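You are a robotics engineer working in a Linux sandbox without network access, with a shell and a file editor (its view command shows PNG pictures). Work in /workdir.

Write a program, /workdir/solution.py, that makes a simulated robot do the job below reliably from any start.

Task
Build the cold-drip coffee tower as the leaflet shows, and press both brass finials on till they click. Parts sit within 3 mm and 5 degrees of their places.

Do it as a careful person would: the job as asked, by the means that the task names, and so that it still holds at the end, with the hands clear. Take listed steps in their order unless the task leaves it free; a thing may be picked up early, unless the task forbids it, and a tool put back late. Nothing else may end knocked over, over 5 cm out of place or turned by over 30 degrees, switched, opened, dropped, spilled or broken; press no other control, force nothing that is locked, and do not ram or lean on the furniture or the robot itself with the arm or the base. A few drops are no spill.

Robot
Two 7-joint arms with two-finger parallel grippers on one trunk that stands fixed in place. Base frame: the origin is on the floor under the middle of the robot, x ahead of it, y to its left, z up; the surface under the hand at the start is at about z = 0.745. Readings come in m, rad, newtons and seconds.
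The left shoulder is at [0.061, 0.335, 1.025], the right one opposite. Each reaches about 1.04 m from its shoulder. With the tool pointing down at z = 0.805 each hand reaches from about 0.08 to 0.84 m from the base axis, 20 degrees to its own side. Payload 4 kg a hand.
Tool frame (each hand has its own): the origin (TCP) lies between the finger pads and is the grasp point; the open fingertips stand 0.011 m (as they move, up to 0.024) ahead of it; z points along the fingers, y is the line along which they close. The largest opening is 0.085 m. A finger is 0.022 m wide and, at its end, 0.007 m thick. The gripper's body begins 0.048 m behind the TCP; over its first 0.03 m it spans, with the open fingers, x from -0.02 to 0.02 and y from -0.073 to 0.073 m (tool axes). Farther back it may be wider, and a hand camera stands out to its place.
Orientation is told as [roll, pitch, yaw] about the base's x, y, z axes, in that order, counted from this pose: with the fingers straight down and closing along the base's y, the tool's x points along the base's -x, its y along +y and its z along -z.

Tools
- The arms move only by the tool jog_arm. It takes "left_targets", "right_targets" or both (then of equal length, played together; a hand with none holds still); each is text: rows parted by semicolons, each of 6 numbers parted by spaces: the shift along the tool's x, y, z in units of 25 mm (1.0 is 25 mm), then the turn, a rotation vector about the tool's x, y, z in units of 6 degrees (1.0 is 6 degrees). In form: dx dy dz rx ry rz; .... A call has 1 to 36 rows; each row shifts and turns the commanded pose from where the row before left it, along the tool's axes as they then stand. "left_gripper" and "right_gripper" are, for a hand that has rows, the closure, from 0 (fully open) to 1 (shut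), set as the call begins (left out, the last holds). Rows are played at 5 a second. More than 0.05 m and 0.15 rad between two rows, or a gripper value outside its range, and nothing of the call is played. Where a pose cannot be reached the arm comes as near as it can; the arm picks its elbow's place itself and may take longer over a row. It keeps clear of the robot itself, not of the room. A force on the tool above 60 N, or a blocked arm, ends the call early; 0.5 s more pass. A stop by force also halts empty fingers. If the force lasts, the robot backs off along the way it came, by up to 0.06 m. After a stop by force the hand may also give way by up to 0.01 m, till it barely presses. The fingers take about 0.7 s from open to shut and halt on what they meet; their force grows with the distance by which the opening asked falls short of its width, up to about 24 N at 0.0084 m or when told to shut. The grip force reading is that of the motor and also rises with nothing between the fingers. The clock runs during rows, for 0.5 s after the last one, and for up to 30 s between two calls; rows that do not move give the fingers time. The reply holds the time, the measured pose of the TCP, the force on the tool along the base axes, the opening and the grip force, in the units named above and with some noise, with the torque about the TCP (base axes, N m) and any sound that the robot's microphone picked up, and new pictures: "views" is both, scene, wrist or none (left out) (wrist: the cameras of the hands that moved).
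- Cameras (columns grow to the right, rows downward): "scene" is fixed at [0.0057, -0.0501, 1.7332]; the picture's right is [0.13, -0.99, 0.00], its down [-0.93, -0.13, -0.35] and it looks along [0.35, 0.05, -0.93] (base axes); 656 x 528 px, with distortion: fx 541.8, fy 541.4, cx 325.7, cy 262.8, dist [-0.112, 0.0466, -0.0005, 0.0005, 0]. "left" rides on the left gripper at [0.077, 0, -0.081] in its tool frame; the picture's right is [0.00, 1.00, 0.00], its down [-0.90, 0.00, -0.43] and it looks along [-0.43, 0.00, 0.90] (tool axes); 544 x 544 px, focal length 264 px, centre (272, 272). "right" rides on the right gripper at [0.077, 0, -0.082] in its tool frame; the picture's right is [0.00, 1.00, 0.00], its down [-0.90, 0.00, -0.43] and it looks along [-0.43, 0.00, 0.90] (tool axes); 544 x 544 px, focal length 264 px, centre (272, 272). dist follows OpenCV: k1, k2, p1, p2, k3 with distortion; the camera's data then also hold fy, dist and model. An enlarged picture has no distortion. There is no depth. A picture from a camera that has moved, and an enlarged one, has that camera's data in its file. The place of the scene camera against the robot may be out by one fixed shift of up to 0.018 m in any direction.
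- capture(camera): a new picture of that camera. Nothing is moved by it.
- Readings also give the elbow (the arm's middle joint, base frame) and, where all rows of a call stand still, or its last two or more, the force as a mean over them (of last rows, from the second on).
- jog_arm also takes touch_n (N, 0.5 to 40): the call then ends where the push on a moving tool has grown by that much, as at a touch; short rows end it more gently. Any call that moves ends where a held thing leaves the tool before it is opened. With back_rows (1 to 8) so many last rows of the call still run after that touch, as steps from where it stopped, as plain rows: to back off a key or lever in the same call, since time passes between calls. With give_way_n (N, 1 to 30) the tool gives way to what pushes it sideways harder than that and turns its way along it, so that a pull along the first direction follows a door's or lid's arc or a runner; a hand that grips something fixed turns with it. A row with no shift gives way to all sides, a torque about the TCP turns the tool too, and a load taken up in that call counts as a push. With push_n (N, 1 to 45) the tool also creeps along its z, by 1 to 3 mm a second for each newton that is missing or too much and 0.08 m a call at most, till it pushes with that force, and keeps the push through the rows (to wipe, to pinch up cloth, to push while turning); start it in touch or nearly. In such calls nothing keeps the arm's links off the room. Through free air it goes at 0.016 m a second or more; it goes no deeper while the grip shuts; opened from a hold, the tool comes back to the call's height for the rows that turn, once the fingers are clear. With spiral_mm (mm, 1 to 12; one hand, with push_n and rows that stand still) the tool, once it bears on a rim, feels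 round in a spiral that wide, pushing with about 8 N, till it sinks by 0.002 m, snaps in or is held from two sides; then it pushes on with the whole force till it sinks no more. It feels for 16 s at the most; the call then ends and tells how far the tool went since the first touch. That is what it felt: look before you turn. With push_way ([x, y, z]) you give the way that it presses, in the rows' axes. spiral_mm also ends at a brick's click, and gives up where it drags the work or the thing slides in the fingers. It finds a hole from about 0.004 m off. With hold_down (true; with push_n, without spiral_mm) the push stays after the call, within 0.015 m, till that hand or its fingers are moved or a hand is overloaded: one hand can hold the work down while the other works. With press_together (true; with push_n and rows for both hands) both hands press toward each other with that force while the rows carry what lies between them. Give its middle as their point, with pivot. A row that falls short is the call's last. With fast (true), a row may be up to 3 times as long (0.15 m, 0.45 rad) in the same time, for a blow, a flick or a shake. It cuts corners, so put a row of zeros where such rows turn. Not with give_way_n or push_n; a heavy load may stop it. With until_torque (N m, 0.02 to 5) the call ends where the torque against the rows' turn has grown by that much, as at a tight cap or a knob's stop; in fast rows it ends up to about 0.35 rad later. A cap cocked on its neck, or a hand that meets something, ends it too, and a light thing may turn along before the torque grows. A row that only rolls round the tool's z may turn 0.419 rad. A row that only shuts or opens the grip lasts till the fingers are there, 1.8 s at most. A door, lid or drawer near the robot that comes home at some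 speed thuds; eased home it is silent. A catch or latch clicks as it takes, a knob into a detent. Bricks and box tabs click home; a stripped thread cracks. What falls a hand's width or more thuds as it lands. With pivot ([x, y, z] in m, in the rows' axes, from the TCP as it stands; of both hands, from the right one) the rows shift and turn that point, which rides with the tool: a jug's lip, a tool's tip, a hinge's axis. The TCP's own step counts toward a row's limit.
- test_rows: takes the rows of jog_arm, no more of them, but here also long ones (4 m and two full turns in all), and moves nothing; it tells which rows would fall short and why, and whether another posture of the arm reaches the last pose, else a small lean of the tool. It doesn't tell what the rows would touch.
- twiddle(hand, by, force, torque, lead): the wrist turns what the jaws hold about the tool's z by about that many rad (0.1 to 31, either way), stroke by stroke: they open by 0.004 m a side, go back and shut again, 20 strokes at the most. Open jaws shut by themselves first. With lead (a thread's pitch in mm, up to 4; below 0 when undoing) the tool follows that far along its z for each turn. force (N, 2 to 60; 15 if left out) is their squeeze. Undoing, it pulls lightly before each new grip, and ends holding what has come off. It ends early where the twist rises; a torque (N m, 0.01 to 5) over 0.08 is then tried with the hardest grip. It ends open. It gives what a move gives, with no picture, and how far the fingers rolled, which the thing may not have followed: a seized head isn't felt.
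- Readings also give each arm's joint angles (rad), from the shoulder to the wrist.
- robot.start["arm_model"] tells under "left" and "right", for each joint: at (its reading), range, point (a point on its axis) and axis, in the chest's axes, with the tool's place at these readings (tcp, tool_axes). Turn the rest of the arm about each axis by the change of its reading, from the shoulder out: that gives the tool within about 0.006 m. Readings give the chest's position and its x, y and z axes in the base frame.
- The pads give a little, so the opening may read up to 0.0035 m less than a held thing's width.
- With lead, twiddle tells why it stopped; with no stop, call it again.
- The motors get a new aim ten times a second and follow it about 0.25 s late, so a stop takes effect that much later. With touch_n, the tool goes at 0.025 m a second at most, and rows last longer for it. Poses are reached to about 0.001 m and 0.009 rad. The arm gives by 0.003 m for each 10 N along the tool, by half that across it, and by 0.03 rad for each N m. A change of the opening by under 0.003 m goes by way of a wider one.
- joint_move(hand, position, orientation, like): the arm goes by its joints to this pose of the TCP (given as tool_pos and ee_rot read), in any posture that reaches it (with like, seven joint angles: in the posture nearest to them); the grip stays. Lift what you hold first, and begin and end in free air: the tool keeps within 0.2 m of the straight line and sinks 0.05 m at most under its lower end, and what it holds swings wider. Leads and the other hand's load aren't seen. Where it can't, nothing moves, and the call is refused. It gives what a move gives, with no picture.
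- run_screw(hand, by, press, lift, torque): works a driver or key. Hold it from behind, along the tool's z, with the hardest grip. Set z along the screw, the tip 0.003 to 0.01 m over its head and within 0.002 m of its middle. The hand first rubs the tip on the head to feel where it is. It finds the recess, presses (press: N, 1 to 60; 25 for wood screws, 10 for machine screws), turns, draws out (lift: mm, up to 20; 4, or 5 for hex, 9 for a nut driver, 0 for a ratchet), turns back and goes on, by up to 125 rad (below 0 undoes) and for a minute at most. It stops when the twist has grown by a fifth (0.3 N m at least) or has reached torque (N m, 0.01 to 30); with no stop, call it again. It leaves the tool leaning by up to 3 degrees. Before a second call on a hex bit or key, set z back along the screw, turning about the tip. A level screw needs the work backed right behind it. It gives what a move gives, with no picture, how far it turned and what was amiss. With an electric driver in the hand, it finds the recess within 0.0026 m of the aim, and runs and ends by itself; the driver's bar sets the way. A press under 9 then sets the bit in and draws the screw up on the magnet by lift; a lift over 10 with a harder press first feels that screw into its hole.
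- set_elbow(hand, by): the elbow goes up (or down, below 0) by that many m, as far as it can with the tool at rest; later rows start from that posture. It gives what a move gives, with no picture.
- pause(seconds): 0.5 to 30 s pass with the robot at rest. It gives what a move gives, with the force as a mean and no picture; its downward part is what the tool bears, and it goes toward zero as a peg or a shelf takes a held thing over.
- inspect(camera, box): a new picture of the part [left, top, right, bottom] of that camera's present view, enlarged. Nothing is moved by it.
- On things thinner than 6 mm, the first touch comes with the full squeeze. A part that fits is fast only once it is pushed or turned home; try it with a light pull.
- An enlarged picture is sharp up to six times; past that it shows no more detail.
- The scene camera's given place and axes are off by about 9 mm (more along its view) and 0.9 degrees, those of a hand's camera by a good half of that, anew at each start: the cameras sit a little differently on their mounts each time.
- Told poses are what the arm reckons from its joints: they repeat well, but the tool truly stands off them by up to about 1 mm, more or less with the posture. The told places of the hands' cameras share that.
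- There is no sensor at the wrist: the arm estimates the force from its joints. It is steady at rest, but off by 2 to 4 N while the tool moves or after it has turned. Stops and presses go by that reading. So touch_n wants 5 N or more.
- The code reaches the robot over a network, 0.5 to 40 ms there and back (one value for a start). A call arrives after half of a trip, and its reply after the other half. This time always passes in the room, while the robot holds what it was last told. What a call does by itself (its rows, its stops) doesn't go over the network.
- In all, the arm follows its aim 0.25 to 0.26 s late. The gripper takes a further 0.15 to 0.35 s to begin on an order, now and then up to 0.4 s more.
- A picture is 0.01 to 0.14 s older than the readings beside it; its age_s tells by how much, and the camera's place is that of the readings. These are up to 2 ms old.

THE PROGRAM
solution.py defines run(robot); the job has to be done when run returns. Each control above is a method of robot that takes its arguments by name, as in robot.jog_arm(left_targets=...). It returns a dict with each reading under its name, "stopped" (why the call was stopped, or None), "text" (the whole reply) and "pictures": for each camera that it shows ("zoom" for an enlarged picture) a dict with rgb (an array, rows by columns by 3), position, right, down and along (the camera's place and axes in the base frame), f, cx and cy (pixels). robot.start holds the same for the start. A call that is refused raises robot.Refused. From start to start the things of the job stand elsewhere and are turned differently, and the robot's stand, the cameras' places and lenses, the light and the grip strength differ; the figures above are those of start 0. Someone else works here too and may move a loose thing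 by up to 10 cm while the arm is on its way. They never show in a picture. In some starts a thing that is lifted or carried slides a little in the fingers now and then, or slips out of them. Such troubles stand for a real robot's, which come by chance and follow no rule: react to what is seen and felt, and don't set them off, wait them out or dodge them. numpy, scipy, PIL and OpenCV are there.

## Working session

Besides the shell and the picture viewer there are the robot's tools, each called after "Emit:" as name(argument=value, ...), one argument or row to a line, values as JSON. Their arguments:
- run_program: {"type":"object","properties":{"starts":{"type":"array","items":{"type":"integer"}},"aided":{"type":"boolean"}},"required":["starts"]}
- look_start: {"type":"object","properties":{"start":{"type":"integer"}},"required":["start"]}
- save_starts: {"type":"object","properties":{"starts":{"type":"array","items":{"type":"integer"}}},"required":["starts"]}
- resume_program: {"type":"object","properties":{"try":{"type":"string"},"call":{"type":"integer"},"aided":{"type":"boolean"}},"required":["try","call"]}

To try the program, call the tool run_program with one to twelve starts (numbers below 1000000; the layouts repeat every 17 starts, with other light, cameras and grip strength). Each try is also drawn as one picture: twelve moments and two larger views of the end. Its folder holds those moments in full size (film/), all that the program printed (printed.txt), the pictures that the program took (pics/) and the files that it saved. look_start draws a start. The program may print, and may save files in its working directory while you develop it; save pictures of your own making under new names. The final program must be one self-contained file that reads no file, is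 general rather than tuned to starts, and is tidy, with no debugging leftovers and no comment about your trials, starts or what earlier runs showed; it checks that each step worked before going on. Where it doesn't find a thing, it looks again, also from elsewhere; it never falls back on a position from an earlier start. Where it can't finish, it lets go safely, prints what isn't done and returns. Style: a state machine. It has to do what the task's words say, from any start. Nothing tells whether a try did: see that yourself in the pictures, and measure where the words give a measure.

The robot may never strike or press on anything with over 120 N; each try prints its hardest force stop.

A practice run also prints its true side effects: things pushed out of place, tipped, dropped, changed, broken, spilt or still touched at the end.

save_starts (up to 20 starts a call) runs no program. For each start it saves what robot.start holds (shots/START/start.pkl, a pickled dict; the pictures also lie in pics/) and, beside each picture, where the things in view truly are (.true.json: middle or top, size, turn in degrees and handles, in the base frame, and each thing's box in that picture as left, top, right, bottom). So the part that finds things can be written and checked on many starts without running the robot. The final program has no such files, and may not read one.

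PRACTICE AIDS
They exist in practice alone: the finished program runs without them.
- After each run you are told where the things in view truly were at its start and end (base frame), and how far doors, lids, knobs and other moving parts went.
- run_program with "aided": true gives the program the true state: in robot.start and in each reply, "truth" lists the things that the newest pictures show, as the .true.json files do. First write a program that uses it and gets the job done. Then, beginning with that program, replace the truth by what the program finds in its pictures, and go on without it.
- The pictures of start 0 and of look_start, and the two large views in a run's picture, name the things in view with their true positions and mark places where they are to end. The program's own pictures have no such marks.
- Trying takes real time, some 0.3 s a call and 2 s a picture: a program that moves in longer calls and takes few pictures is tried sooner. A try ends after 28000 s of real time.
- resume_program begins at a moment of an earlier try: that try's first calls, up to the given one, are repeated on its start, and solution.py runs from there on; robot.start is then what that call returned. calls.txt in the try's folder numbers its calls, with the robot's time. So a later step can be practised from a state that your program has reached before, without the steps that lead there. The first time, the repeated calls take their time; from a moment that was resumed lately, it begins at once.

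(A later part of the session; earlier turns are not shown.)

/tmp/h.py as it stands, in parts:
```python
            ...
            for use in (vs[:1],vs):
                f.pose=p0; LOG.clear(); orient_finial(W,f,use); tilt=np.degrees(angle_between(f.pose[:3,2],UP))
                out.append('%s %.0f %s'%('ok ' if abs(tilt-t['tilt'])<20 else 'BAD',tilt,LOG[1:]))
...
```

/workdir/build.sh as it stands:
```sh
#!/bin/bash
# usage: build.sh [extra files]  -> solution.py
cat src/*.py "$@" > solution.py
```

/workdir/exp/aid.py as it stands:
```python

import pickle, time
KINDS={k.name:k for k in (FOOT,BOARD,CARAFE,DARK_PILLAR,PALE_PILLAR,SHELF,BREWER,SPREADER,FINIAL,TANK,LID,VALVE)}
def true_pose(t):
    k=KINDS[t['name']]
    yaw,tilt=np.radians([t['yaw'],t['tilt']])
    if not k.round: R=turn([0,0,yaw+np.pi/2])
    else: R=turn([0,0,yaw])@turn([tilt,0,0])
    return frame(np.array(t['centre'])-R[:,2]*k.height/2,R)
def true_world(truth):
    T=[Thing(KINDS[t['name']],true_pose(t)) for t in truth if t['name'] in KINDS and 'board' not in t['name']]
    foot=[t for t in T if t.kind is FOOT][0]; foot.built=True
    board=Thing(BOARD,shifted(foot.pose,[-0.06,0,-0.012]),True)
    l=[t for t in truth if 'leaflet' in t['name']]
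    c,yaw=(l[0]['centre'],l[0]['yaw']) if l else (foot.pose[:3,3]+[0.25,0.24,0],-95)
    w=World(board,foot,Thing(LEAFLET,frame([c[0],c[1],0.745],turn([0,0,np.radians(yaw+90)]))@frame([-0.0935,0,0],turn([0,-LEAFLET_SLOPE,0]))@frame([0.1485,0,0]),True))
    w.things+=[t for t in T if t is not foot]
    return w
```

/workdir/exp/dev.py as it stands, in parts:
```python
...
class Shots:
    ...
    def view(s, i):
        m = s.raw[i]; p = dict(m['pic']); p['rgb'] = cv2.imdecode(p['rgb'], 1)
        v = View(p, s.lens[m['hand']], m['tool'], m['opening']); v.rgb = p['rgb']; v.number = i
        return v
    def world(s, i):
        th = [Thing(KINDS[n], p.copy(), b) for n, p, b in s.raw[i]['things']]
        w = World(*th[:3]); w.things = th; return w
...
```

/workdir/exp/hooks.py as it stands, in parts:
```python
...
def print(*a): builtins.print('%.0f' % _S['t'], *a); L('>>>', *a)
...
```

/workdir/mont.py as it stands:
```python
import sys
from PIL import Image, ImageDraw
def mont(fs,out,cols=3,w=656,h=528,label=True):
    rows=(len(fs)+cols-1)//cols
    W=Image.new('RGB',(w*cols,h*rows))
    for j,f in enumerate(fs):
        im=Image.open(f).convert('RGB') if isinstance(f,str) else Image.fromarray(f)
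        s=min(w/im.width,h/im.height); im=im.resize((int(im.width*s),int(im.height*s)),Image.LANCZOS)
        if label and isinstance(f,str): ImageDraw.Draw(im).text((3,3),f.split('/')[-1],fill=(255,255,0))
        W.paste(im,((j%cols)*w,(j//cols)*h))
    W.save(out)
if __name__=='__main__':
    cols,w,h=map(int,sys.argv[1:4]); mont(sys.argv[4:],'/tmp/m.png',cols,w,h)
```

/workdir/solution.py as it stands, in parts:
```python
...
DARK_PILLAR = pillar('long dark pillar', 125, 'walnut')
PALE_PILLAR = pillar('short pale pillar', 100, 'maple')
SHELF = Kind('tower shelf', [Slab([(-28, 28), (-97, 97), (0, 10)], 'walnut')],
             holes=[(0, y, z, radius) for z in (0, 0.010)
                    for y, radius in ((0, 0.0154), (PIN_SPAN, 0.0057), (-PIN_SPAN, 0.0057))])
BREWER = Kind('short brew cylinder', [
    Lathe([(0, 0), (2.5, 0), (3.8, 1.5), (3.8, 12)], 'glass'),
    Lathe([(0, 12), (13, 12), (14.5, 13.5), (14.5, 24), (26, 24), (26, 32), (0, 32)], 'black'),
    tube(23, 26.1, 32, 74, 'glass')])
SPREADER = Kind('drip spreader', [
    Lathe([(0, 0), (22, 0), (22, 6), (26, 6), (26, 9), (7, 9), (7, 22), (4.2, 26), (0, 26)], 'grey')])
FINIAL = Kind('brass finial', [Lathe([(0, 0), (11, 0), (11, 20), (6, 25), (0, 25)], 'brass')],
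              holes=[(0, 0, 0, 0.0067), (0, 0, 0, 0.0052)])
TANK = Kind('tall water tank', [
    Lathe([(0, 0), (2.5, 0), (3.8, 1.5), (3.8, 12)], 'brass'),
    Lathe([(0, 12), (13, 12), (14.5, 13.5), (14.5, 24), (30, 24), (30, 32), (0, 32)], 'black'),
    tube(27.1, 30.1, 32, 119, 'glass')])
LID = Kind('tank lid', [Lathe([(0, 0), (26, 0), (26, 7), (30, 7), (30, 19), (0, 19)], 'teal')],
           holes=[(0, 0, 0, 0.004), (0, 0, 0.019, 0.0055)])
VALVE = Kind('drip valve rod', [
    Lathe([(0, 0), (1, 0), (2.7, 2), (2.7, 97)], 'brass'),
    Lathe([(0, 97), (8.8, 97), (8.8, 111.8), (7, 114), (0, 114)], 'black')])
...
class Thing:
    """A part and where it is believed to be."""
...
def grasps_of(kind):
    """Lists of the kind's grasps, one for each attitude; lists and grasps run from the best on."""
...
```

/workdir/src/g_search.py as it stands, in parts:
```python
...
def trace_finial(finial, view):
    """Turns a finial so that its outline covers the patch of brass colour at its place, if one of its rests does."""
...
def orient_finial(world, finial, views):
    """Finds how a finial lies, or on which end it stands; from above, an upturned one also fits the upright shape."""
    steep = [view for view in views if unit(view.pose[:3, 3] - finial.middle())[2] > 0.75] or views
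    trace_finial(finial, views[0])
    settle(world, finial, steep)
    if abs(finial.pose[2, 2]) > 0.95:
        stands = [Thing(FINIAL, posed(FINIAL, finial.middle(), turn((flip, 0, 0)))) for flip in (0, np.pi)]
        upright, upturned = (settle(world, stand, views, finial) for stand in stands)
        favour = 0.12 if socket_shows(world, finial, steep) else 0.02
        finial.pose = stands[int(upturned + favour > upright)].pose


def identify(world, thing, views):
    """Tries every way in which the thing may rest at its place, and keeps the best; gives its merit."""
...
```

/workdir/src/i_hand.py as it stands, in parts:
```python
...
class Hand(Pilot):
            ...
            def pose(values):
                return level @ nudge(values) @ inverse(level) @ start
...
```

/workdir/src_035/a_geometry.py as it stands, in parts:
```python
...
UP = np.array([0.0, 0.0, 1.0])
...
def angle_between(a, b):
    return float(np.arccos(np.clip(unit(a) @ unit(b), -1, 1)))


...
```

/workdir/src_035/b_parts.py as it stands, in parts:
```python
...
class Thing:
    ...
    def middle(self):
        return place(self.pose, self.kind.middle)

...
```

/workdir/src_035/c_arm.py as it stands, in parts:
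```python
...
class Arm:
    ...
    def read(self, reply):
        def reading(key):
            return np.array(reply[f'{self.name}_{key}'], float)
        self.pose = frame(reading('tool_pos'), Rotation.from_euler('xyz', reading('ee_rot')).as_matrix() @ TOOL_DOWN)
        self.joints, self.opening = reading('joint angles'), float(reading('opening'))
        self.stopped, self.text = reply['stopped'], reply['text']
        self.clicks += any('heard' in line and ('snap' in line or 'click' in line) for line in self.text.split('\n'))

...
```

View /tmp/m.png

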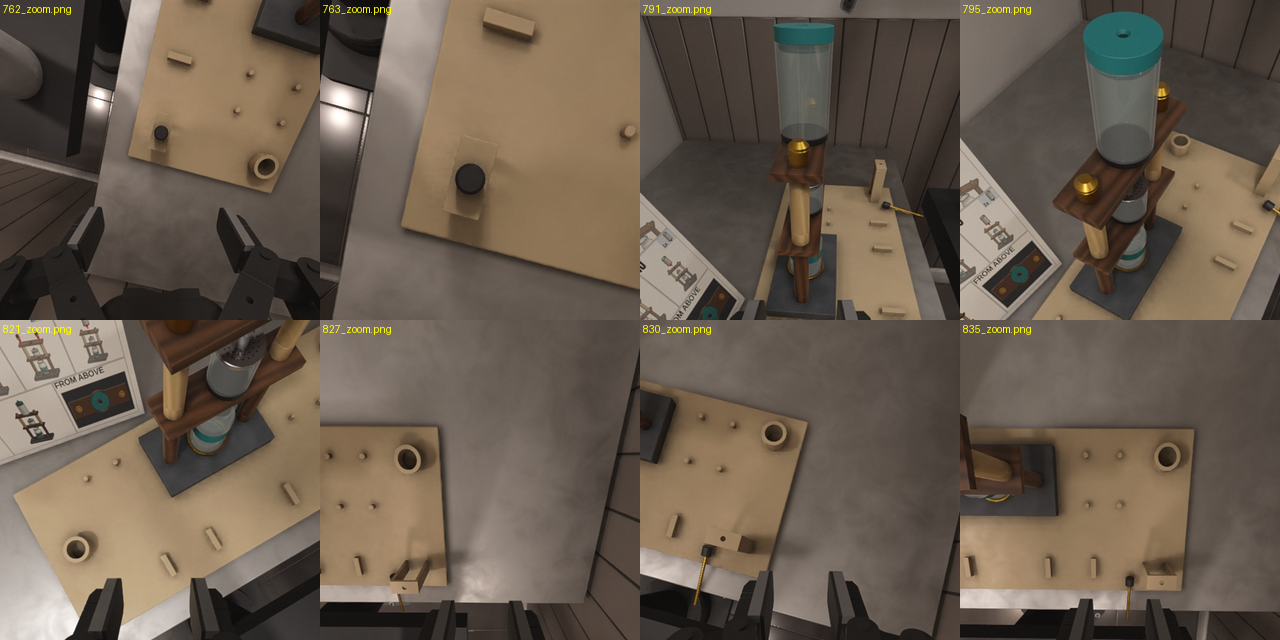

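```bash
cd /workdir && (OMP_NUM_THREADS=1 timeout 55 python3 /tmp/h.py 0 1 > /tmp/h2.txt 2>&1 &) ; ./build.sh && awk 'length>120' solution.py | wc -l && OMP_NUM_THREADS=1 python3 - <<'E'
import importlib.util, sys, numpy as np
def load(p,n):
    sp=importlib.util.spec_from_file_location(n,p); m=importlib.util.module_from_spec(sp); sys.modules[n]=m; sp.loader.exec_module(m); return m
a,b=load('/workdir/solution_035.py','a'),load('/workdir/solution.py','b')
for n in 'CARAFE SHELF DARK_PILLAR PALE_PILLAR BREWER SPREADER FINIAL TANK LID VALVE'.split():
    key=lambda g:(round(g.cost,6),g.tool.round(6).tobytes())
    x={key(g) for f in a.grasps_of(getattr(a,n)) for g in f}; y={key(g) for f in b.grasps_of(getattr(b,n)) for g in f}
    print(n,len(x),len(y),x<=y)
E
OMP_NUM_THREADS=1 timeout 45 python3 /tmp/f3.py src | sed 's/.*identify/identify/' | cut -c1-30 | tr '\n' ';'; sleep 20; echo; wc -l < /tmp/h2.txt; grep -c BAD /tmp/h2.txt; grep BAD /tmp/h2.txt; grep -n "attitude" solution.py | cut -c1-140; cp solution.py solution_036.py; rm -rf src_036 __pycache__; cp -r src src_036
```

```text
0
CARAFE 614 614 True
SHELF 964 964 True
DARK_PILLAR 687 687 True
PALE_PILLAR 724 724 True
BREWER 902 902 True
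SPREADER 1588 1588 True
FINIAL 2732 2732 True
TANK 642 642 True
LID 1912 1912 True
VALVE 1974 2330 True
[4.51 0.13 0.18];identify 0.55 tilt 180 [0.07 0;identify 0.54 tilt 179 [-0.06 ;identify 0.55 tilt 180 [0.01 0;identify 0.54 tilt 179 [-0.07 ;identify 0.55 tilt 180 [-0.09 ;identify 0.54 tilt 179 [-0.09 ;identify 0.55 tilt 180 [-0.01 ;identify 0.54 tilt 179 [-0.06 ;identify 0.55 tilt 180 [ 0.   ;
85
2
022_start32 94 true 0 elev 1.00 BAD 97 [] BAD 100 []
022_start32 106 true 0 elev 0.34 BAD 87 [] BAD 87 []
1565:    """The tool's pose in the part's frame; grasps of one attitude differ by a shift alone."""
1567:    attitude: tuple = ()
1572:    """Lists of the grasps across a waist of the kind, one for each attitude."""
1595:    """Lists of the grasps on a short part's two ends, one for each attitude."""
1606:    """Lists of the kind's grasps, one for each attitude; lists and grasps run from the best on.
1653:        """The turns of the part about its axis at which the arm has slack with this attitude, and their costs."""
1654:        if grasp.attitude not in self.eases:
1661:            self.eases[grasp.attitude] = self.turned[sound][slack > 0.03], costs[slack > 0.03]
1662:        return self.eases[grasp.attitude]
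1720:        if least >= limit or (source.pilot, source.thing, family[0].attitude) in barred:
2233:            self.barred.add((hand, thing, transfer.grasp.attitude))
2249:            self.barred.add((hand, thing, transfer.grasp.attitude))
2275:        self.barred.add((hand, thing, transfer.grasp.attitude))
```

```bash
cd /workdir && cat > /tmp/k.py <<'E'
exec(open('/workdir/exp/dev.py').read())
_st=settle; LOG=[]
def settle(*a): r=_st(*a); LOG.append((round(float(r),2),round(np.degrees(angle_between(a[1].pose[:3,2],UP))))); return r
S=Shots('022_start32')
for i in (93,105):
    W=S.world(i); f=W.things[S.raw[i]['target']]; v=S.view(i); print('start tilt',round(np.degrees(angle_between(f.pose[:3,2],UP))),f.middle().round(3).tolist())
    LOG.clear(); m=identify(W,f,[v]); print(i,'%.2f'%m,LOG)
E
OMP_NUM_THREADS=1 timeout 60 python3 /tmp/k.py
```

```text
start tilt 0 [0.548, -0.153, 1.035]
93 0.51 [(0.25, 178), (0.06, 95), (-0.25, 80), (0.5, 0), (-0.14, 91), (-0.96, 0), (0.5, 0), (0.51, 0), (0.51, 0), (0.23, 178), (0.51, 0)]
start tilt 101 [0.547, -0.151, 1.036]
105 0.09 [(0.13, 100), (-0.9, 90), (0.48, 1), (-0.9, 90), (-0.9, 180), (0.23, 180), (0.13, 103), (0.05, 96), (0.03, 100), (0.04, 91), (0.06, 93), (0.05, 98), (0.09, 106), (0.08, 110), (0.06, 110), (0.04, 107), (0.04, 96)]
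```

```bash
cd /workdir && python3 - <<'E'
p='src/g_search.py'; s=open(p).read()
s=s.replace('''    trace_finial(finial, views[0])
    settle(world, finial, steep)
''','''    traced = Thing(FINIAL, finial.pose)
    trace_finial(traced, views[0])
    if settle(world, traced, steep, finial) > settle(world, finial, steep) - 0.25:
        finial.pose = traced.pose
''')
open(p,'w').write(s)
s=open('/tmp/h.py').read().replace("orient_finial(W,f,use)","orient_finial(W,f,use)").replace("LOG[1:]","LOG")
open('/tmp/h.py','w').write(s)
E
(OMP_NUM_THREADS=1 timeout 70 python3 /tmp/h.py 0 2 > /tmp/h2.txt 2>&1 &) ; OMP_NUM_THREADS=1 timeout 70 python3 /tmp/h.py 1 2 > /tmp/h3.txt 2>&1; OMP_NUM_THREADS=1 timeout 60 python3 /tmp/k.py | cut -c1-20; cat /tmp/h2.txt /tmp/h3.txt | wc -l; grep -h "BAD\|Error" /tmp/h2.txt /tmp/h3.txt; grep -h "true [89]" /tmp/h2.txt /tmp/h3.txt | cut -c1-110 | head -8; OMP_NUM_THREADS=1 timeout 60 python3 /tmp/f3.py src | sed 's/.*identify/identify/' | cut -c10-23 | tr '\n' ';'; ./build.sh && awk 'length>120' solution.py | wc -l && python3 -c "import ast;ast.parse(open('solution.py').read())" && cp solution.py solution_036.py && rm -rf src_036 && cp -r src src_036; grep -n "def orient_finial" -A14 solution.py
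```

```text
start tilt 0 [0.548,
93 0.51 [(0.25, 178)
start tilt 101 [0.54
105 0.49 [(0.13, 100
111
022_start32 106 true 0 elev 0.34 BAD 87 [0.09, 0.11] BAD 87 [0.09, 0.11]
021_start81 92 true 88 elev 0.92 ok  90 [0.57, 0.57] ok  89 [0.52, 0.52]
029_start115 123 true 90 elev 0.91 ok  91 [0.57, 0.57] ok  91 [0.53, 0.53]
021_start28 99 true 90 elev 0.75 ok  90 [0.55, 0.55] ok  90 [0.53, 0.54]
022_start43 90 true 90 elev 0.86 ok  90 [0.53, 0.53] ok  90 [0.48, 0.46]
024_start45 86 true 90 elev 0.74 ok  90 [0.55, 0.55] ok  90 [0.55, 0.55]
026_start111 123 true 90 elev 0.87 ok  91 [0.54, 0.53] ok  91 [0.47, 0.47]
028_start111 104 true 90 elev 0.87 ok  91 [0.55, 0.55] ok  91 [0.49, 0.49]
029_start19 88 true 90 elev 0.90 ok  91 [0.53, 0.53] ok  90 [0.46, 0.46]
3 0.18];0.55 tilt 180 ;0.54 tilt 179 ;0.55 tilt 180 ;0.54 tilt 179 ;0.55 tilt 180 ;0.54 tilt 179 ;0.55 tilt 180 ;0.54 tilt 179 ;0.55 tilt 180 ;0.54 tilt 179 ;0
1488:def orient_finial(world, finial, views):
1489-    """Finds how a finial lies, or on which end it stands; from above, an upturned one also fits the upright shape."""
1490-    steep = [view for view in views if unit(view.pose[:3, 3] - finial.middle())[2] > 0.75] or views
1491-    traced = Thing(FINIAL, finial.pose)
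1492-    trace_finial(traced, views[0])
1493-    if settle(world, traced, steep, finial) > settle(world, finial, steep) - 0.25:
1494-        finial.pose = traced.pose
1495-    if abs(finial.pose[2, 2]) > 0.95:
1496-        stands = [Thing(FINIAL, posed(FINIAL, finial.middle(), turn((flip, 0, 0)))) for flip in (0, np.pi)]
1497-        upright, upturned = (settle(world, stand, views, finial) for stand in stands)
1498-        favour = 0.12 if socket_shows(world, finial, steep) else 0.02
1499-        finial.pose = stands[int(upturned + favour > upright)].pose
1500-
1501-
1502-def identify(world, thing, views):
```

Emit:
run_program(
  starts=[152,153,154,155,156,157,158,162,163,166],
)

```text
start 152: the program ran to its end; ended at 1114 s after 687 calls; force stops 0; side effects: none; picture: runs/036_start152/film.png
truly, at the start (base frame, m): carafe middle [0.28, 0.324, 0.807], turned -154.0 degrees; long dark pillar middle [0.49, 0.245, 0.832], turned -90.0 degrees; short pale pillar middle [0.49, -0.135, 0.82], turned -90.0 degrees; tower shelf middle [0.285, 0.15, 0.774], turned -90.0 degrees; long dark pillar middle [0.49, 0.185, 0.832], turned -90.0 degrees; short pale pillar middle [0.49, -0.195, 0.82], turned -90.0 degrees; tower shelf middle [0.285, -0.1, 0.774], turned -90.0 degrees; short brew cylinder middle [0.423, 0.44, 0.77], turned -1.0 degrees; drip spreader middle [0.503, 0.363, 0.77], turned 102.0 degrees; tall water tank middle [0.38, -0.453, 0.775], turned 5.0 degrees; tank lid middle [0.306, -0.344, 0.761], turned -56.0 degrees; drip valve rod middle [0.285, -0.265, 0.816], turned -90.0 degrees; brass finial middle [0.213, -0.208, 0.756], turned -95.0 degrees; brass finial middle [0.353, -0.091, 0.769], turned 174.0 degrees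; slate foot middle [0.445, 0.025, 0.775], turned -90.0 degrees; beige parts board middle [0.385, 0.025, 0.8], turned -90.0 degrees
truly, at the end (base frame, m): carafe middle [0.444, 0.026, 0.827], turned -102.0 degrees; long dark pillar middle [0.445, -0.05, 0.852], turned 0.0 degrees; short pale pillar middle [0.445, -0.05, 0.975], turned -106.0 degrees; tower shelf middle [0.445, 0.025, 0.907], turned -90.0 degrees; long dark pillar middle [0.445, 0.1, 0.852], turned 90.0 degrees; short pale pillar middle [0.445, 0.1, 0.975], turned -105.0 degrees; tower shelf middle [0.445, 0.026, 1.017], turned -90.0 degrees; short brew cylinder middle [0.445, 0.025, 0.925], turned 176.0 degrees; drip spreader middle [0.446, 0.025, 0.968], turned -93.0 degrees; tall water tank middle [0.445, 0.026, 1.057], turned 162.0 degrees; tank lid middle [0.445, 0.026, 1.119], turned 134.0 degrees; drip valve rod middle [0.446, 0.025, 1.09], turned -150.0 degrees; brass finial middle [0.445, -0.05, 1.035], turned -158.0 degrees; brass finial middle [0.445, 0.1, 1.035], turned 83.0 degrees; drip tower leaflet middle [0.689, 0.242, 0.878], turned -95.0 degrees
Setback: the carafe is no longer where it was
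The tower is built and both finials clicked.

start 153: the program ran to its end; ended at 1080 s after 638 calls; force stops 0; side effects: none; picture: runs/036_start153/film.png
truly, at the start (base frame, m): carafe middle [0.507, 0.274, 0.807], turned 99.0 degrees; long dark pillar middle [0.49, 0.195, 0.832], turned -90.0 degrees; short pale pillar middle [0.49, -0.185, 0.82], turned -90.0 degrees; tower shelf middle [0.285, 0.1, 0.774], turned -90.0 degrees; long dark pillar middle [0.49, 0.135, 0.832], turned -90.0 degrees; short pale pillar middle [0.49, -0.245, 0.82], turned -90.0 degrees; tower shelf middle [0.285, -0.15, 0.774], turned -90.0 degrees; short brew cylinder middle [0.365, 0.334, 0.782], turned -126.0 degrees; drip spreader middle [0.371, 0.22, 0.77], turned -117.0 degrees; tall water tank middle [0.559, -0.095, 0.804], turned -85.0 degrees; tank lid middle [0.436, -0.343, 0.766], turned -31.0 degrees; drip valve rod middle [0.285, -0.315, 0.816], turned -90.0 degrees; brass finial middle [0.551, -0.257, 0.757], turned -1.0 degrees; brass finial middle [0.567, -0.297, 0.757], turned 166.0 degrees; drip tower leaflet middle [0.715, 0.207, 0.878], turned -79.0 degrees; slate foot middle [0.445, -0.025, 0.775], turned -90.0 degrees
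truly, at the end (base frame, m): carafe middle [0.445, -0.025, 0.827], turned -126.0 degrees; long dark pillar middle [0.445, -0.1, 0.852], turned -62.0 degrees; short pale pillar middle [0.445, -0.1, 0.975], turned -120.0 degrees; tower shelf middle [0.445, -0.025, 0.907], turned -90.0 degrees; long dark pillar middle [0.445, 0.05, 0.852], turned 134.0 degrees; short pale pillar middle [0.445, 0.05, 0.975], turned -75.0 degrees; tower shelf middle [0.446, -0.025, 1.017], turned -90.0 degrees; short brew cylinder middle [0.446, -0.025, 0.925], turned -126.0 degrees; drip spreader middle [0.446, -0.025, 0.968], turned 63.0 degrees; tall water tank middle [0.446, -0.024, 1.057], turned -85.0 degrees; tank lid middle [0.446, -0.024, 1.119], turned -17.0 degrees; drip valve rod middle [0.446, -0.025, 1.09], turned -150.0 degrees; brass finial middle [0.445, -0.1, 1.035], turned 89.0 degrees; brass finial middle [0.445, 0.05, 1.035], turned 150.0 degrees; drip tower leaflet middle [0.715, 0.207, 0.878], turned -79.0 degrees
Setback: the short brew cylinder is no longer where it was
The tower is built and both finials clicked.

start 154: the program ran to its end; ended at 1419 s after 953 calls; force stops 0; side effects: none; picture: runs/036_start154/film.png
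truly, at the start (base frame, m): carafe middle [0.553, 0.333, 0.807], turned -131.0 degrees; long dark pillar middle [0.54, 0.245, 0.832], turned -90.0 degrees; short pale pillar middle [0.54, -0.135, 0.82], turned -90.0 degrees; tower shelf middle [0.335, 0.15, 0.774], turned -90.0 degrees; long dark pillar middle [0.54, 0.185, 0.832], turned -90.0 degrees; short pale pillar middle [0.54, -0.195, 0.82], turned -90.0 degrees; tower shelf middle [0.335, -0.1, 0.774], turned -90.0 degrees; short brew cylinder middle [0.38, 0.445, 0.77], turned 5.0 degrees; drip spreader middle [0.486, 0.194, 0.77], turned -7.0 degrees; tall water tank middle [0.404, -0.365, 0.804], turned -114.0 degrees; tank lid middle [0.579, -0.355, 0.754], turned 124.0 degrees; drip valve rod middle [0.335, -0.265, 0.816], turned -90.0 degrees; brass finial middle [0.421, -0.143, 0.769], turned 142.0 degrees; brass finial middle [0.3, -0.288, 0.769], turned 173.0 degrees; slate foot middle [0.495, 0.025, 0.775], turned -90.0 degrees; beige parts board middle [0.435, 0.025, 0.8], turned -90.0 degrees
truly, at the end (base frame, m): carafe middle [0.495, 0.025, 0.827], turned 4.0 degrees; long dark pillar middle [0.495, -0.049, 0.852], turned 31.0 degrees; short pale pillar middle [0.496, -0.049, 0.975], turned -105.0 degrees; tower shelf middle [0.495, 0.025, 1.017], turned -90.0 degrees; long dark pillar middle [0.495, 0.1, 0.852], turned 150.0 degrees; short pale pillar middle [0.495, 0.1, 0.975], turned -121.0 degrees; tower shelf middle [0.495, 0.025, 0.907], turned -90.0 degrees; short brew cylinder middle [0.496, 0.025, 0.925], turned 176.0 degrees; drip spreader middle [0.496, 0.025, 0.968], turned 157.0 degrees; tall water tank middle [0.36, -0.367, 0.775], turned -87.0 degrees; tank lid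 middle [0.579, -0.355, 0.754], turned 124.0 degrees; drip valve rod middle [0.335, -0.265, 0.816], turned -90.0 degrees; brass finial middle [0.495, 0.1, 1.035], turned 97.0 degrees; brass finial middle [0.496, -0.049, 1.035], turned 173.0 degrees
Setback: the tall water tank is no longer where it was
The drip spreader is not in its place.
Setback: no grasp reaches the drip spreader
Setback: no grasp reaches the drip spreader
Setback: no grasp reaches the drip spreader
Setback: no grasp reaches the drip spreader
Setback: no grasp reaches the drip spreader
Setback: no grasp reaches the drip spreader
Setback: no grasp reaches the drip spreader
Setback: no grasp reaches the drip spreader
Not done: drip spreader, tall water tank, tank lid, drip valve rod

start 155: the program ran to its end; ended at 1073 s after 612 calls; force stops 0; side effects: none; picture: runs/036_start155/film.png
truly, at the start (base frame, m): carafe middle [0.442, 0.279, 0.807], turned -66.0 degrees; long dark pillar middle [0.49, 0.195, 0.832], turned -90.0 degrees; short pale pillar middle [0.49, -0.185, 0.82], turned -90.0 degrees; tower shelf middle [0.285, 0.1, 0.774], turned -90.0 degrees; long dark pillar middle [0.49, 0.135, 0.832], turned -90.0 degrees; short pale pillar middle [0.49, -0.245, 0.82], turned -90.0 degrees; tower shelf middle [0.285, -0.15, 0.774], turned -90.0 degrees; short brew cylinder middle [0.318, 0.274, 0.794], turned 160.0 degrees; drip spreader middle [0.411, 0.169, 0.77], turned -63.0 degrees; tall water tank middle [0.416, -0.276, 0.816], turned -151.0 degrees; tank lid middle [0.589, -0.309, 0.754], turned -91.0 degrees; drip valve rod middle [0.285, -0.315, 0.816], turned -90.0 degrees; brass finial middle [0.213, -0.142, 0.756], turned -92.0 degrees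; brass finial middle [0.358, -0.187, 0.769], turned -152.0 degrees; slate foot middle [0.445, -0.025, 0.775], turned -90.0 degrees; drip tower leaflet middle [0.706, 0.178, 0.878], turned -104.0 degrees
truly, at the end (base frame, m): carafe middle [0.446, -0.024, 0.827], turned 69.0 degrees; long dark pillar middle [0.445, -0.1, 0.852], turned 137.0 degrees; short pale pillar middle [0.445, 0.05, 0.975], turned -87.0 degrees; tower shelf middle [0.445, -0.024, 0.907], turned -90.0 degrees; long dark pillar middle [0.445, 0.05, 0.852], turned 123.0 degrees; short pale pillar middle [0.445, -0.099, 0.975], turned -136.0 degrees; tower shelf middle [0.445, -0.025, 1.017], turned -90.0 degrees; short brew cylinder middle [0.446, -0.024, 0.925], turned -95.0 degrees; drip spreader middle [0.446, -0.024, 0.968], turned 162.0 degrees; tall water tank middle [0.446, -0.025, 1.057], turned -136.0 degrees; tank lid middle [0.445, -0.024, 1.119], turned -1.0 degrees; drip valve rod middle [0.445, -0.025, 1.09], turned -150.0 degrees; brass finial middle [0.445, -0.099, 1.035], turned 91.0 degrees; brass finial middle [0.445, 0.05, 1.035], turned 121.0 degrees; drip tower leaflet middle [0.706, 0.178, 0.878], turned -104.0 degrees
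The tower is built and both finials clicked.

start 156: the program ran to its end; ended at 982 s after 545 calls; force stops 0; side effects: none; picture: runs/036_start156/film.png
truly, at the start (base frame, m): carafe middle [0.466, 0.408, 0.775], turned 7.0 degrees; long dark pillar middle [0.49, 0.195, 0.832], turned -90.0 degrees; short pale pillar middle [0.49, -0.185, 0.82], turned -90.0 degrees; tower shelf middle [0.285, 0.1, 0.774], turned -90.0 degrees; long dark pillar middle [0.49, 0.135, 0.832], turned -90.0 degrees; short pale pillar middle [0.49, -0.245, 0.82], turned -90.0 degrees; tower shelf middle [0.285, -0.15, 0.774], turned -90.0 degrees; short brew cylinder middle [0.286, 0.243, 0.794], turned 110.0 degrees; drip spreader middle [0.416, 0.197, 0.77], turned 76.0 degrees; tall water tank middle [0.573, -0.153, 0.804], turned 124.0 degrees; tank lid middle [0.282, -0.415, 0.754], turned 142.0 degrees; drip valve rod middle [0.285, -0.315, 0.816], turned -90.0 degrees; brass finial middle [0.39, -0.395, 0.757], turned 9.0 degrees; brass finial middle [0.343, -0.235, 0.769], turned 12.0 degrees; slate foot middle [0.445, -0.025, 0.775], turned -90.0 degrees; drip tower leaflet middle [0.71, 0.132, 0.878], turned -93.0 degrees
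truly, at the end (base frame, m): carafe middle [0.446, -0.024, 0.827], turned -39.0 degrees; long dark pillar middle [0.445, -0.1, 0.852], turned 136.0 degrees; short pale pillar middle [0.446, -0.1, 0.975], turned -75.0 degrees; tower shelf middle [0.445, -0.024, 0.907], turned -90.0 degrees; long dark pillar middle [0.445, 0.05, 0.852], turned 135.0 degrees; short pale pillar middle [0.445, 0.05, 0.975], turned -75.0 degrees; tower shelf middle [0.446, -0.024, 1.017], turned -90.0 degrees; short brew cylinder middle [0.446, -0.025, 0.925], turned 109.0 degrees; drip spreader middle [0.446, -0.025, 0.968], turned -74.0 degrees; tall water tank middle [0.446, -0.024, 1.057], turned 123.0 degrees; tank lid middle [0.446, -0.025, 1.119], turned 98.0 degrees; drip valve rod middle [0.447, -0.025, 1.09], turned -149.0 degrees; brass finial middle [0.445, 0.05, 1.035], turned 39.0 degrees; brass finial middle [0.446, -0.1, 1.035], turned -34.0 degrees
The tower is built and both finials clicked.

start 157: the program ran to its end; ended at 1137 s after 648 calls; force stops 0; side effects: none; picture: runs/036_start157/film.png
truly, at the start (base frame, m): carafe middle [0.714, 0.335, 0.807], turned -117.0 degrees; long dark pillar middle [0.74, 0.245, 0.832], turned -90.0 degrees; short pale pillar middle [0.74, -0.135, 0.82], turned -90.0 degrees; tower shelf middle [0.535, 0.15, 0.774], turned -90.0 degrees; long dark pillar middle [0.74, 0.185, 0.832], turned -90.0 degrees; short pale pillar middle [0.74, -0.195, 0.82], turned -90.0 degrees; tower shelf middle [0.535, -0.1, 0.774], turned -90.0 degrees; short brew cylinder middle [0.621, 0.263, 0.794], turned -158.0 degrees; drip spreader middle [0.688, 0.42, 0.758], turned 76.0 degrees; tall water tank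 middle [0.809, -0.148, 0.804], turned 104.0 degrees; tank lid middle [0.6, -0.275, 0.766], turned 18.0 degrees; drip valve rod middle [0.535, -0.265, 0.816], turned -90.0 degrees; brass finial middle [0.493, -0.339, 0.757], turned 31.0 degrees; brass finial middle [0.713, -0.237, 0.769], turned 28.0 degrees; beige parts board middle [0.635, 0.025, 0.8], turned -90.0 degrees; slate foot middle [0.695, 0.025, 0.775], turned -90.0 degrees
truly, at the end (base frame, m): carafe middle [0.696, 0.025, 0.827], turned -26.0 degrees; long dark pillar middle [0.695, -0.05, 0.852], turned 0.0 degrees; short pale pillar middle [0.696, -0.05, 0.975], turned -60.0 degrees; tower shelf middle [0.696, 0.025, 1.017], turned -90.0 degrees; long dark pillar middle [0.695, 0.1, 0.852], turned 150.0 degrees; short pale pillar middle [0.695, 0.1, 0.975], turned -76.0 degrees; tower shelf middle [0.695, 0.025, 0.907], turned -90.0 degrees; short brew cylinder middle [0.695, 0.025, 0.925], turned 67.0 degrees; drip spreader middle [0.696, 0.024, 0.968], turned 150.0 degrees; tall water tank middle [0.696, 0.025, 1.057], turned 30.0 degrees; tank lid middle [0.696, 0.025, 1.119], turned -88.0 degrees; drip valve rod middle [0.695, 0.024, 1.09], turned 87.0 degrees; brass finial middle [0.695, 0.1, 1.035], turned -4.0 degrees; brass finial middle [0.696, -0.05, 1.035], turned -46.0 degrees
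Setback: the right arm was stopped on its way: stopped in row 6 (right hand): the held thing left the tool; the commanded pose is now the measured one
Setback: the right arm was stopped on its way: stopped in row 2 (right hand): the held thing left the tool; the commanded pose is now the measured one
The tower is built and both finials clicked.

start 158: the program ran to its end; ended at 1097 s after 642 calls; force stops 0; side effects: none; picture: runs/036_start158/film.png
truly, at the start (base frame, m): carafe middle [0.376, 0.311, 0.795], turned -39.0 degrees; long dark pillar middle [0.49, 0.145, 0.832], turned -90.0 degrees; short pale pillar middle [0.49, -0.235, 0.82], turned -90.0 degrees; tower shelf middle [0.285, 0.05, 0.774], turned -90.0 degrees; long dark pillar middle [0.49, 0.085, 0.832], turned -90.0 degrees; short pale pillar middle [0.49, -0.295, 0.82], turned -90.0 degrees; tower shelf middle [0.285, -0.2, 0.774], turned -90.0 degrees; short brew cylinder middle [0.31, 0.212, 0.794], turned -68.0 degrees; drip spreader middle [0.408, 0.145, 0.77], turned -9.0 degrees; tall water tank middle [0.56, -0.14, 0.804], turned 161.0 degrees; tank lid middle [0.31, -0.447, 0.761], turned -85.0 degrees; drip valve rod middle [0.285, -0.365, 0.816], turned -90.0 degrees; brass finial middle [0.378, -0.439, 0.757], turned 133.0 degrees; brass finial middle [0.48, -0.446, 0.757], turned -121.0 degrees; drip tower leaflet middle [0.673, 0.206, 0.878], turned -84.0 degrees; slate foot middle [0.445, -0.075, 0.775], turned -90.0 degrees
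truly, at the end (base frame, m): carafe middle [0.446, -0.075, 0.827], turned 65.0 degrees; long dark pillar middle [0.445, -0.149, 0.852], turned -105.0 degrees; short pale pillar middle [0.445, -0.149, 0.975], turned -122.0 degrees; tower shelf middle [0.446, -0.074, 0.907], turned -90.0 degrees; long dark pillar middle [0.445, 0.0, 0.852], turned 135.0 degrees; short pale pillar middle [0.445, 0.0, 0.975], turned 180.0 degrees; tower shelf middle [0.445, -0.074, 1.017], turned -90.0 degrees; short brew cylinder middle [0.446, -0.074, 0.925], turned -68.0 degrees; drip spreader middle [0.446, -0.075, 0.968], turned 167.0 degrees; tall water tank middle [0.445, -0.073, 1.057], turned 146.0 degrees; tank lid middle [0.444, -0.074, 1.119], turned 80.0 degrees; drip valve rod middle [0.444, -0.074, 1.09], turned -135.0 degrees; brass finial middle [0.445, -0.149, 1.035], turned -5.0 degrees; brass finial middle [0.445, 0.0, 1.035], turned -124.0 degrees; drip tower leaflet middle [0.673, 0.206, 0.878], turned -84.0 degrees
The tower is built and both finials clicked.

start 162: the program ran to its end; ended at 1028 s after 572 calls; force stops 0; side effects: none; picture: runs/036_start162/film.png
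truly, at the start (base frame, m): carafe middle [0.437, 0.078, 0.807], turned 8.0 degrees; long dark pillar middle [0.54, 0.145, 0.832], turned -90.0 degrees; short pale pillar middle [0.54, -0.235, 0.82], turned -90.0 degrees; tower shelf middle [0.335, 0.05, 0.774], turned -90.0 degrees; long dark pillar middle [0.54, 0.085, 0.832], turned -90.0 degrees; short pale pillar middle [0.54, -0.295, 0.82], turned -90.0 degrees; tower shelf middle [0.335, -0.2, 0.774], turned -90.0 degrees; short brew cylinder middle [0.522, 0.291, 0.782], turned -108.0 degrees; drip spreader middle [0.335, 0.231, 0.77], turned 77.0 degrees; tall water tank middle [0.677, -0.439, 0.774], turned 67.0 degrees; tank lid middle [0.468, -0.411, 0.766], turned 77.0 degrees; drip valve rod middle [0.335, -0.365, 0.816], turned -90.0 degrees; brass finial middle [0.266, -0.26, 0.756], turned 92.0 degrees; brass finial middle [0.457, -0.216, 0.769], turned 73.0 degrees; beige parts board middle [0.435, -0.075, 0.8], turned -90.0 degrees; slate foot middle [0.495, -0.075, 0.775], turned -90.0 degrees
truly, at the end (base frame, m): carafe middle [0.495, -0.074, 0.827], turned 142.0 degrees; long dark pillar middle [0.495, -0.15, 0.852], turned -45.0 degrees; short pale pillar middle [0.496, -0.15, 0.975], turned -120.0 degrees; tower shelf middle [0.495, -0.075, 0.907], turned 90.0 degrees; long dark pillar middle [0.495, 0.0, 0.852], turned 135.0 degrees; short pale pillar middle [0.495, 0.0, 0.975], turned 180.0 degrees; tower shelf middle [0.495, -0.075, 1.017], turned 90.0 degrees; short brew cylinder middle [0.495, -0.075, 0.925], turned -123.0 degrees; drip spreader middle [0.495, -0.075, 0.968], turned 122.0 degrees; tall water tank middle [0.495, -0.075, 1.057], turned 71.0 degrees; tank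 lid middle [0.495, -0.075, 1.119], turned 91.0 degrees; drip valve rod middle [0.495, -0.076, 1.09], turned -150.0 degrees; brass finial middle [0.496, -0.15, 1.035], turned -9.0 degrees; brass finial middle [0.495, 0.0, 1.035], turned 73.0 degrees
The tower is built and both finials clicked.

start 163: the program ran to its end; ended at 930 s after 530 calls; force stops 0; side effects: none; picture: runs/036_start163/film.png
truly, at the start (base frame, m): carafe middle [0.53, 0.465, 0.775], turned -176.0 degrees; long dark pillar middle [0.54, 0.245, 0.832], turned -90.0 degrees; short pale pillar middle [0.54, -0.135, 0.82], turned -90.0 degrees; tower shelf middle [0.335, 0.15, 0.774], turned -90.0 degrees; long dark pillar middle [0.54, 0.185, 0.832], turned -90.0 degrees; short pale pillar middle [0.54, -0.195, 0.82], turned -90.0 degrees; tower shelf middle [0.335, -0.1, 0.774], turned -90.0 degrees; short brew cylinder middle [0.454, 0.357, 0.794], turned 17.0 degrees; drip spreader middle [0.41, 0.214, 0.77], turned 162.0 degrees; tall water tank middle [0.301, -0.429, 0.775], turned -175.0 degrees; tank lid middle [0.631, -0.229, 0.754], turned 148.0 degrees; drip valve rod middle [0.335, -0.265, 0.816], turned -90.0 degrees; brass finial middle [0.618, -0.009, 0.757], turned 78.0 degrees; brass finial middle [0.392, 0.017, 0.769], turned 131.0 degrees; slate foot middle [0.495, 0.025, 0.775], turned -90.0 degrees; beige parts board middle [0.435, 0.025, 0.8], turned -90.0 degrees
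truly, at the end (base frame, m): carafe middle [0.496, 0.024, 0.827], turned 137.0 degrees; long dark pillar middle [0.495, -0.049, 0.852], turned 15.0 degrees; short pale pillar middle [0.495, -0.049, 0.975], turned -90.0 degrees; tower shelf middle [0.495, 0.025, 1.017], turned -90.0 degrees; long dark pillar middle [0.495, 0.1, 0.852], turned 150.0 degrees; short pale pillar middle [0.495, 0.1, 0.975], turned -120.0 degrees; tower shelf middle [0.495, 0.025, 0.907], turned -90.0 degrees; short brew cylinder middle [0.496, 0.025, 0.925], turned -148.0 degrees; drip spreader middle [0.496, 0.025, 0.968], turned 147.0 degrees; tall water tank middle [0.496, 0.025, 1.057], turned -43.0 degrees; tank lid middle [0.495, 0.024, 1.119], turned 42.0 degrees; drip valve rod middle [0.495, 0.024, 1.09], turned 61.0 degrees; brass finial middle [0.495, -0.049, 1.035], turned 63.0 degrees; brass finial middle [0.495, 0.1, 1.035], turned -109.0 degrees; drip tower leaflet middle [0.737, 0.272, 0.878], turned -82.0 degrees
The tower is built and both finials clicked.

start 166: the program ran to its end; ended at 1134 s after 616 calls; force stops 0; side effects: none; picture: runs/036_start166/film.png
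truly, at the start (base frame, m): carafe middle [0.319, 0.202, 0.807], turned -99.0 degrees; long dark pillar middle [0.49, 0.145, 0.832], turned -90.0 degrees; short pale pillar middle [0.49, -0.235, 0.82], turned -90.0 degrees; tower shelf middle [0.285, 0.05, 0.774], turned -90.0 degrees; long dark pillar middle [0.49, 0.085, 0.832], turned -90.0 degrees; short pale pillar middle [0.49, -0.295, 0.82], turned -90.0 degrees; tower shelf middle [0.285, -0.2, 0.774], turned -90.0 degrees; short brew cylinder middle [0.364, 0.301, 0.782], turned -176.0 degrees; drip spreader middle [0.434, 0.075, 0.77], turned -169.0 degrees; tall water tank middle [0.384, -0.3, 0.816], turned -113.0 degrees; tank lid middle [0.395, -0.439, 0.762], turned 44.0 degrees; drip valve rod middle [0.285, -0.365, 0.816], turned -90.0 degrees; brass finial middle [0.571, -0.147, 0.757], turned -65.0 degrees; brass finial middle [0.552, -0.34, 0.757], turned -98.0 degrees; slate foot middle [0.445, -0.075, 0.775], turned -90.0 degrees; beige parts board middle [0.385, -0.075, 0.8], turned -90.0 degrees
truly, at the end (base frame, m): carafe middle [0.445, -0.074, 0.827], turned -39.0 degrees; long dark pillar middle [0.445, -0.15, 0.852], turned -105.0 degrees; short pale pillar middle [0.445, -0.15, 0.975], turned -120.0 degrees; tower shelf middle [0.446, -0.075, 0.907], turned -90.0 degrees; long dark pillar middle [0.445, 0.0, 0.852], turned 120.0 degrees; short pale pillar middle [0.445, 0.0, 0.975], turned 140.0 degrees; tower shelf middle [0.445, -0.075, 1.017], turned -90.0 degrees; short brew cylinder middle [0.445, -0.075, 0.925], turned -41.0 degrees; drip spreader middle [0.445, -0.075, 0.968], turned -49.0 degrees; tall water tank middle [0.446, -0.076, 1.057], turned -110.0 degrees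; tank lid middle [0.446, -0.075, 1.119], turned -165.0 degrees; drip valve rod middle [0.446, -0.074, 1.09], turned -179.0 degrees; brass finial middle [0.445, -0.15, 1.035], turned -108.0 degrees; brass finial middle [0.445, 0.0, 1.035], turned 66.0 degrees
Setback: the tall water tank slipped out of the fingers
The tower is built and both finials clicked.
```

```bash
cd /workdir && cmp solution.py solution_036.py && echo same && python3 -c "import ast;ast.parse(open('solution.py').read());print('parses')" && wc -l solution.py && ls runs/036_start154 && cat runs/036_start154/printed.txt && grep -n "open(\|np.load\|pickle\|imwrite\|truth" solution.py | head
```

```text
same
parses
2402 solution.py
calls.txt
film
film.png
pics
printed.txt
solution.py
Setback: the tall water tank is no longer where it was
The drip spreader is not in its place.
Setback: no grasp reaches the drip spreader
Setback: no grasp reaches the drip spreader
Setback: no grasp reaches the drip spreader
Setback: no grasp reaches the drip spreader
Setback: no grasp reaches the drip spreader
Setback: no grasp reaches the drip spreader
Setback: no grasp reaches the drip spreader
Setback: no grasp reaches the drip spreader
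Not done: drip spreader, tall water tank, tank lid, drip valve rod
```

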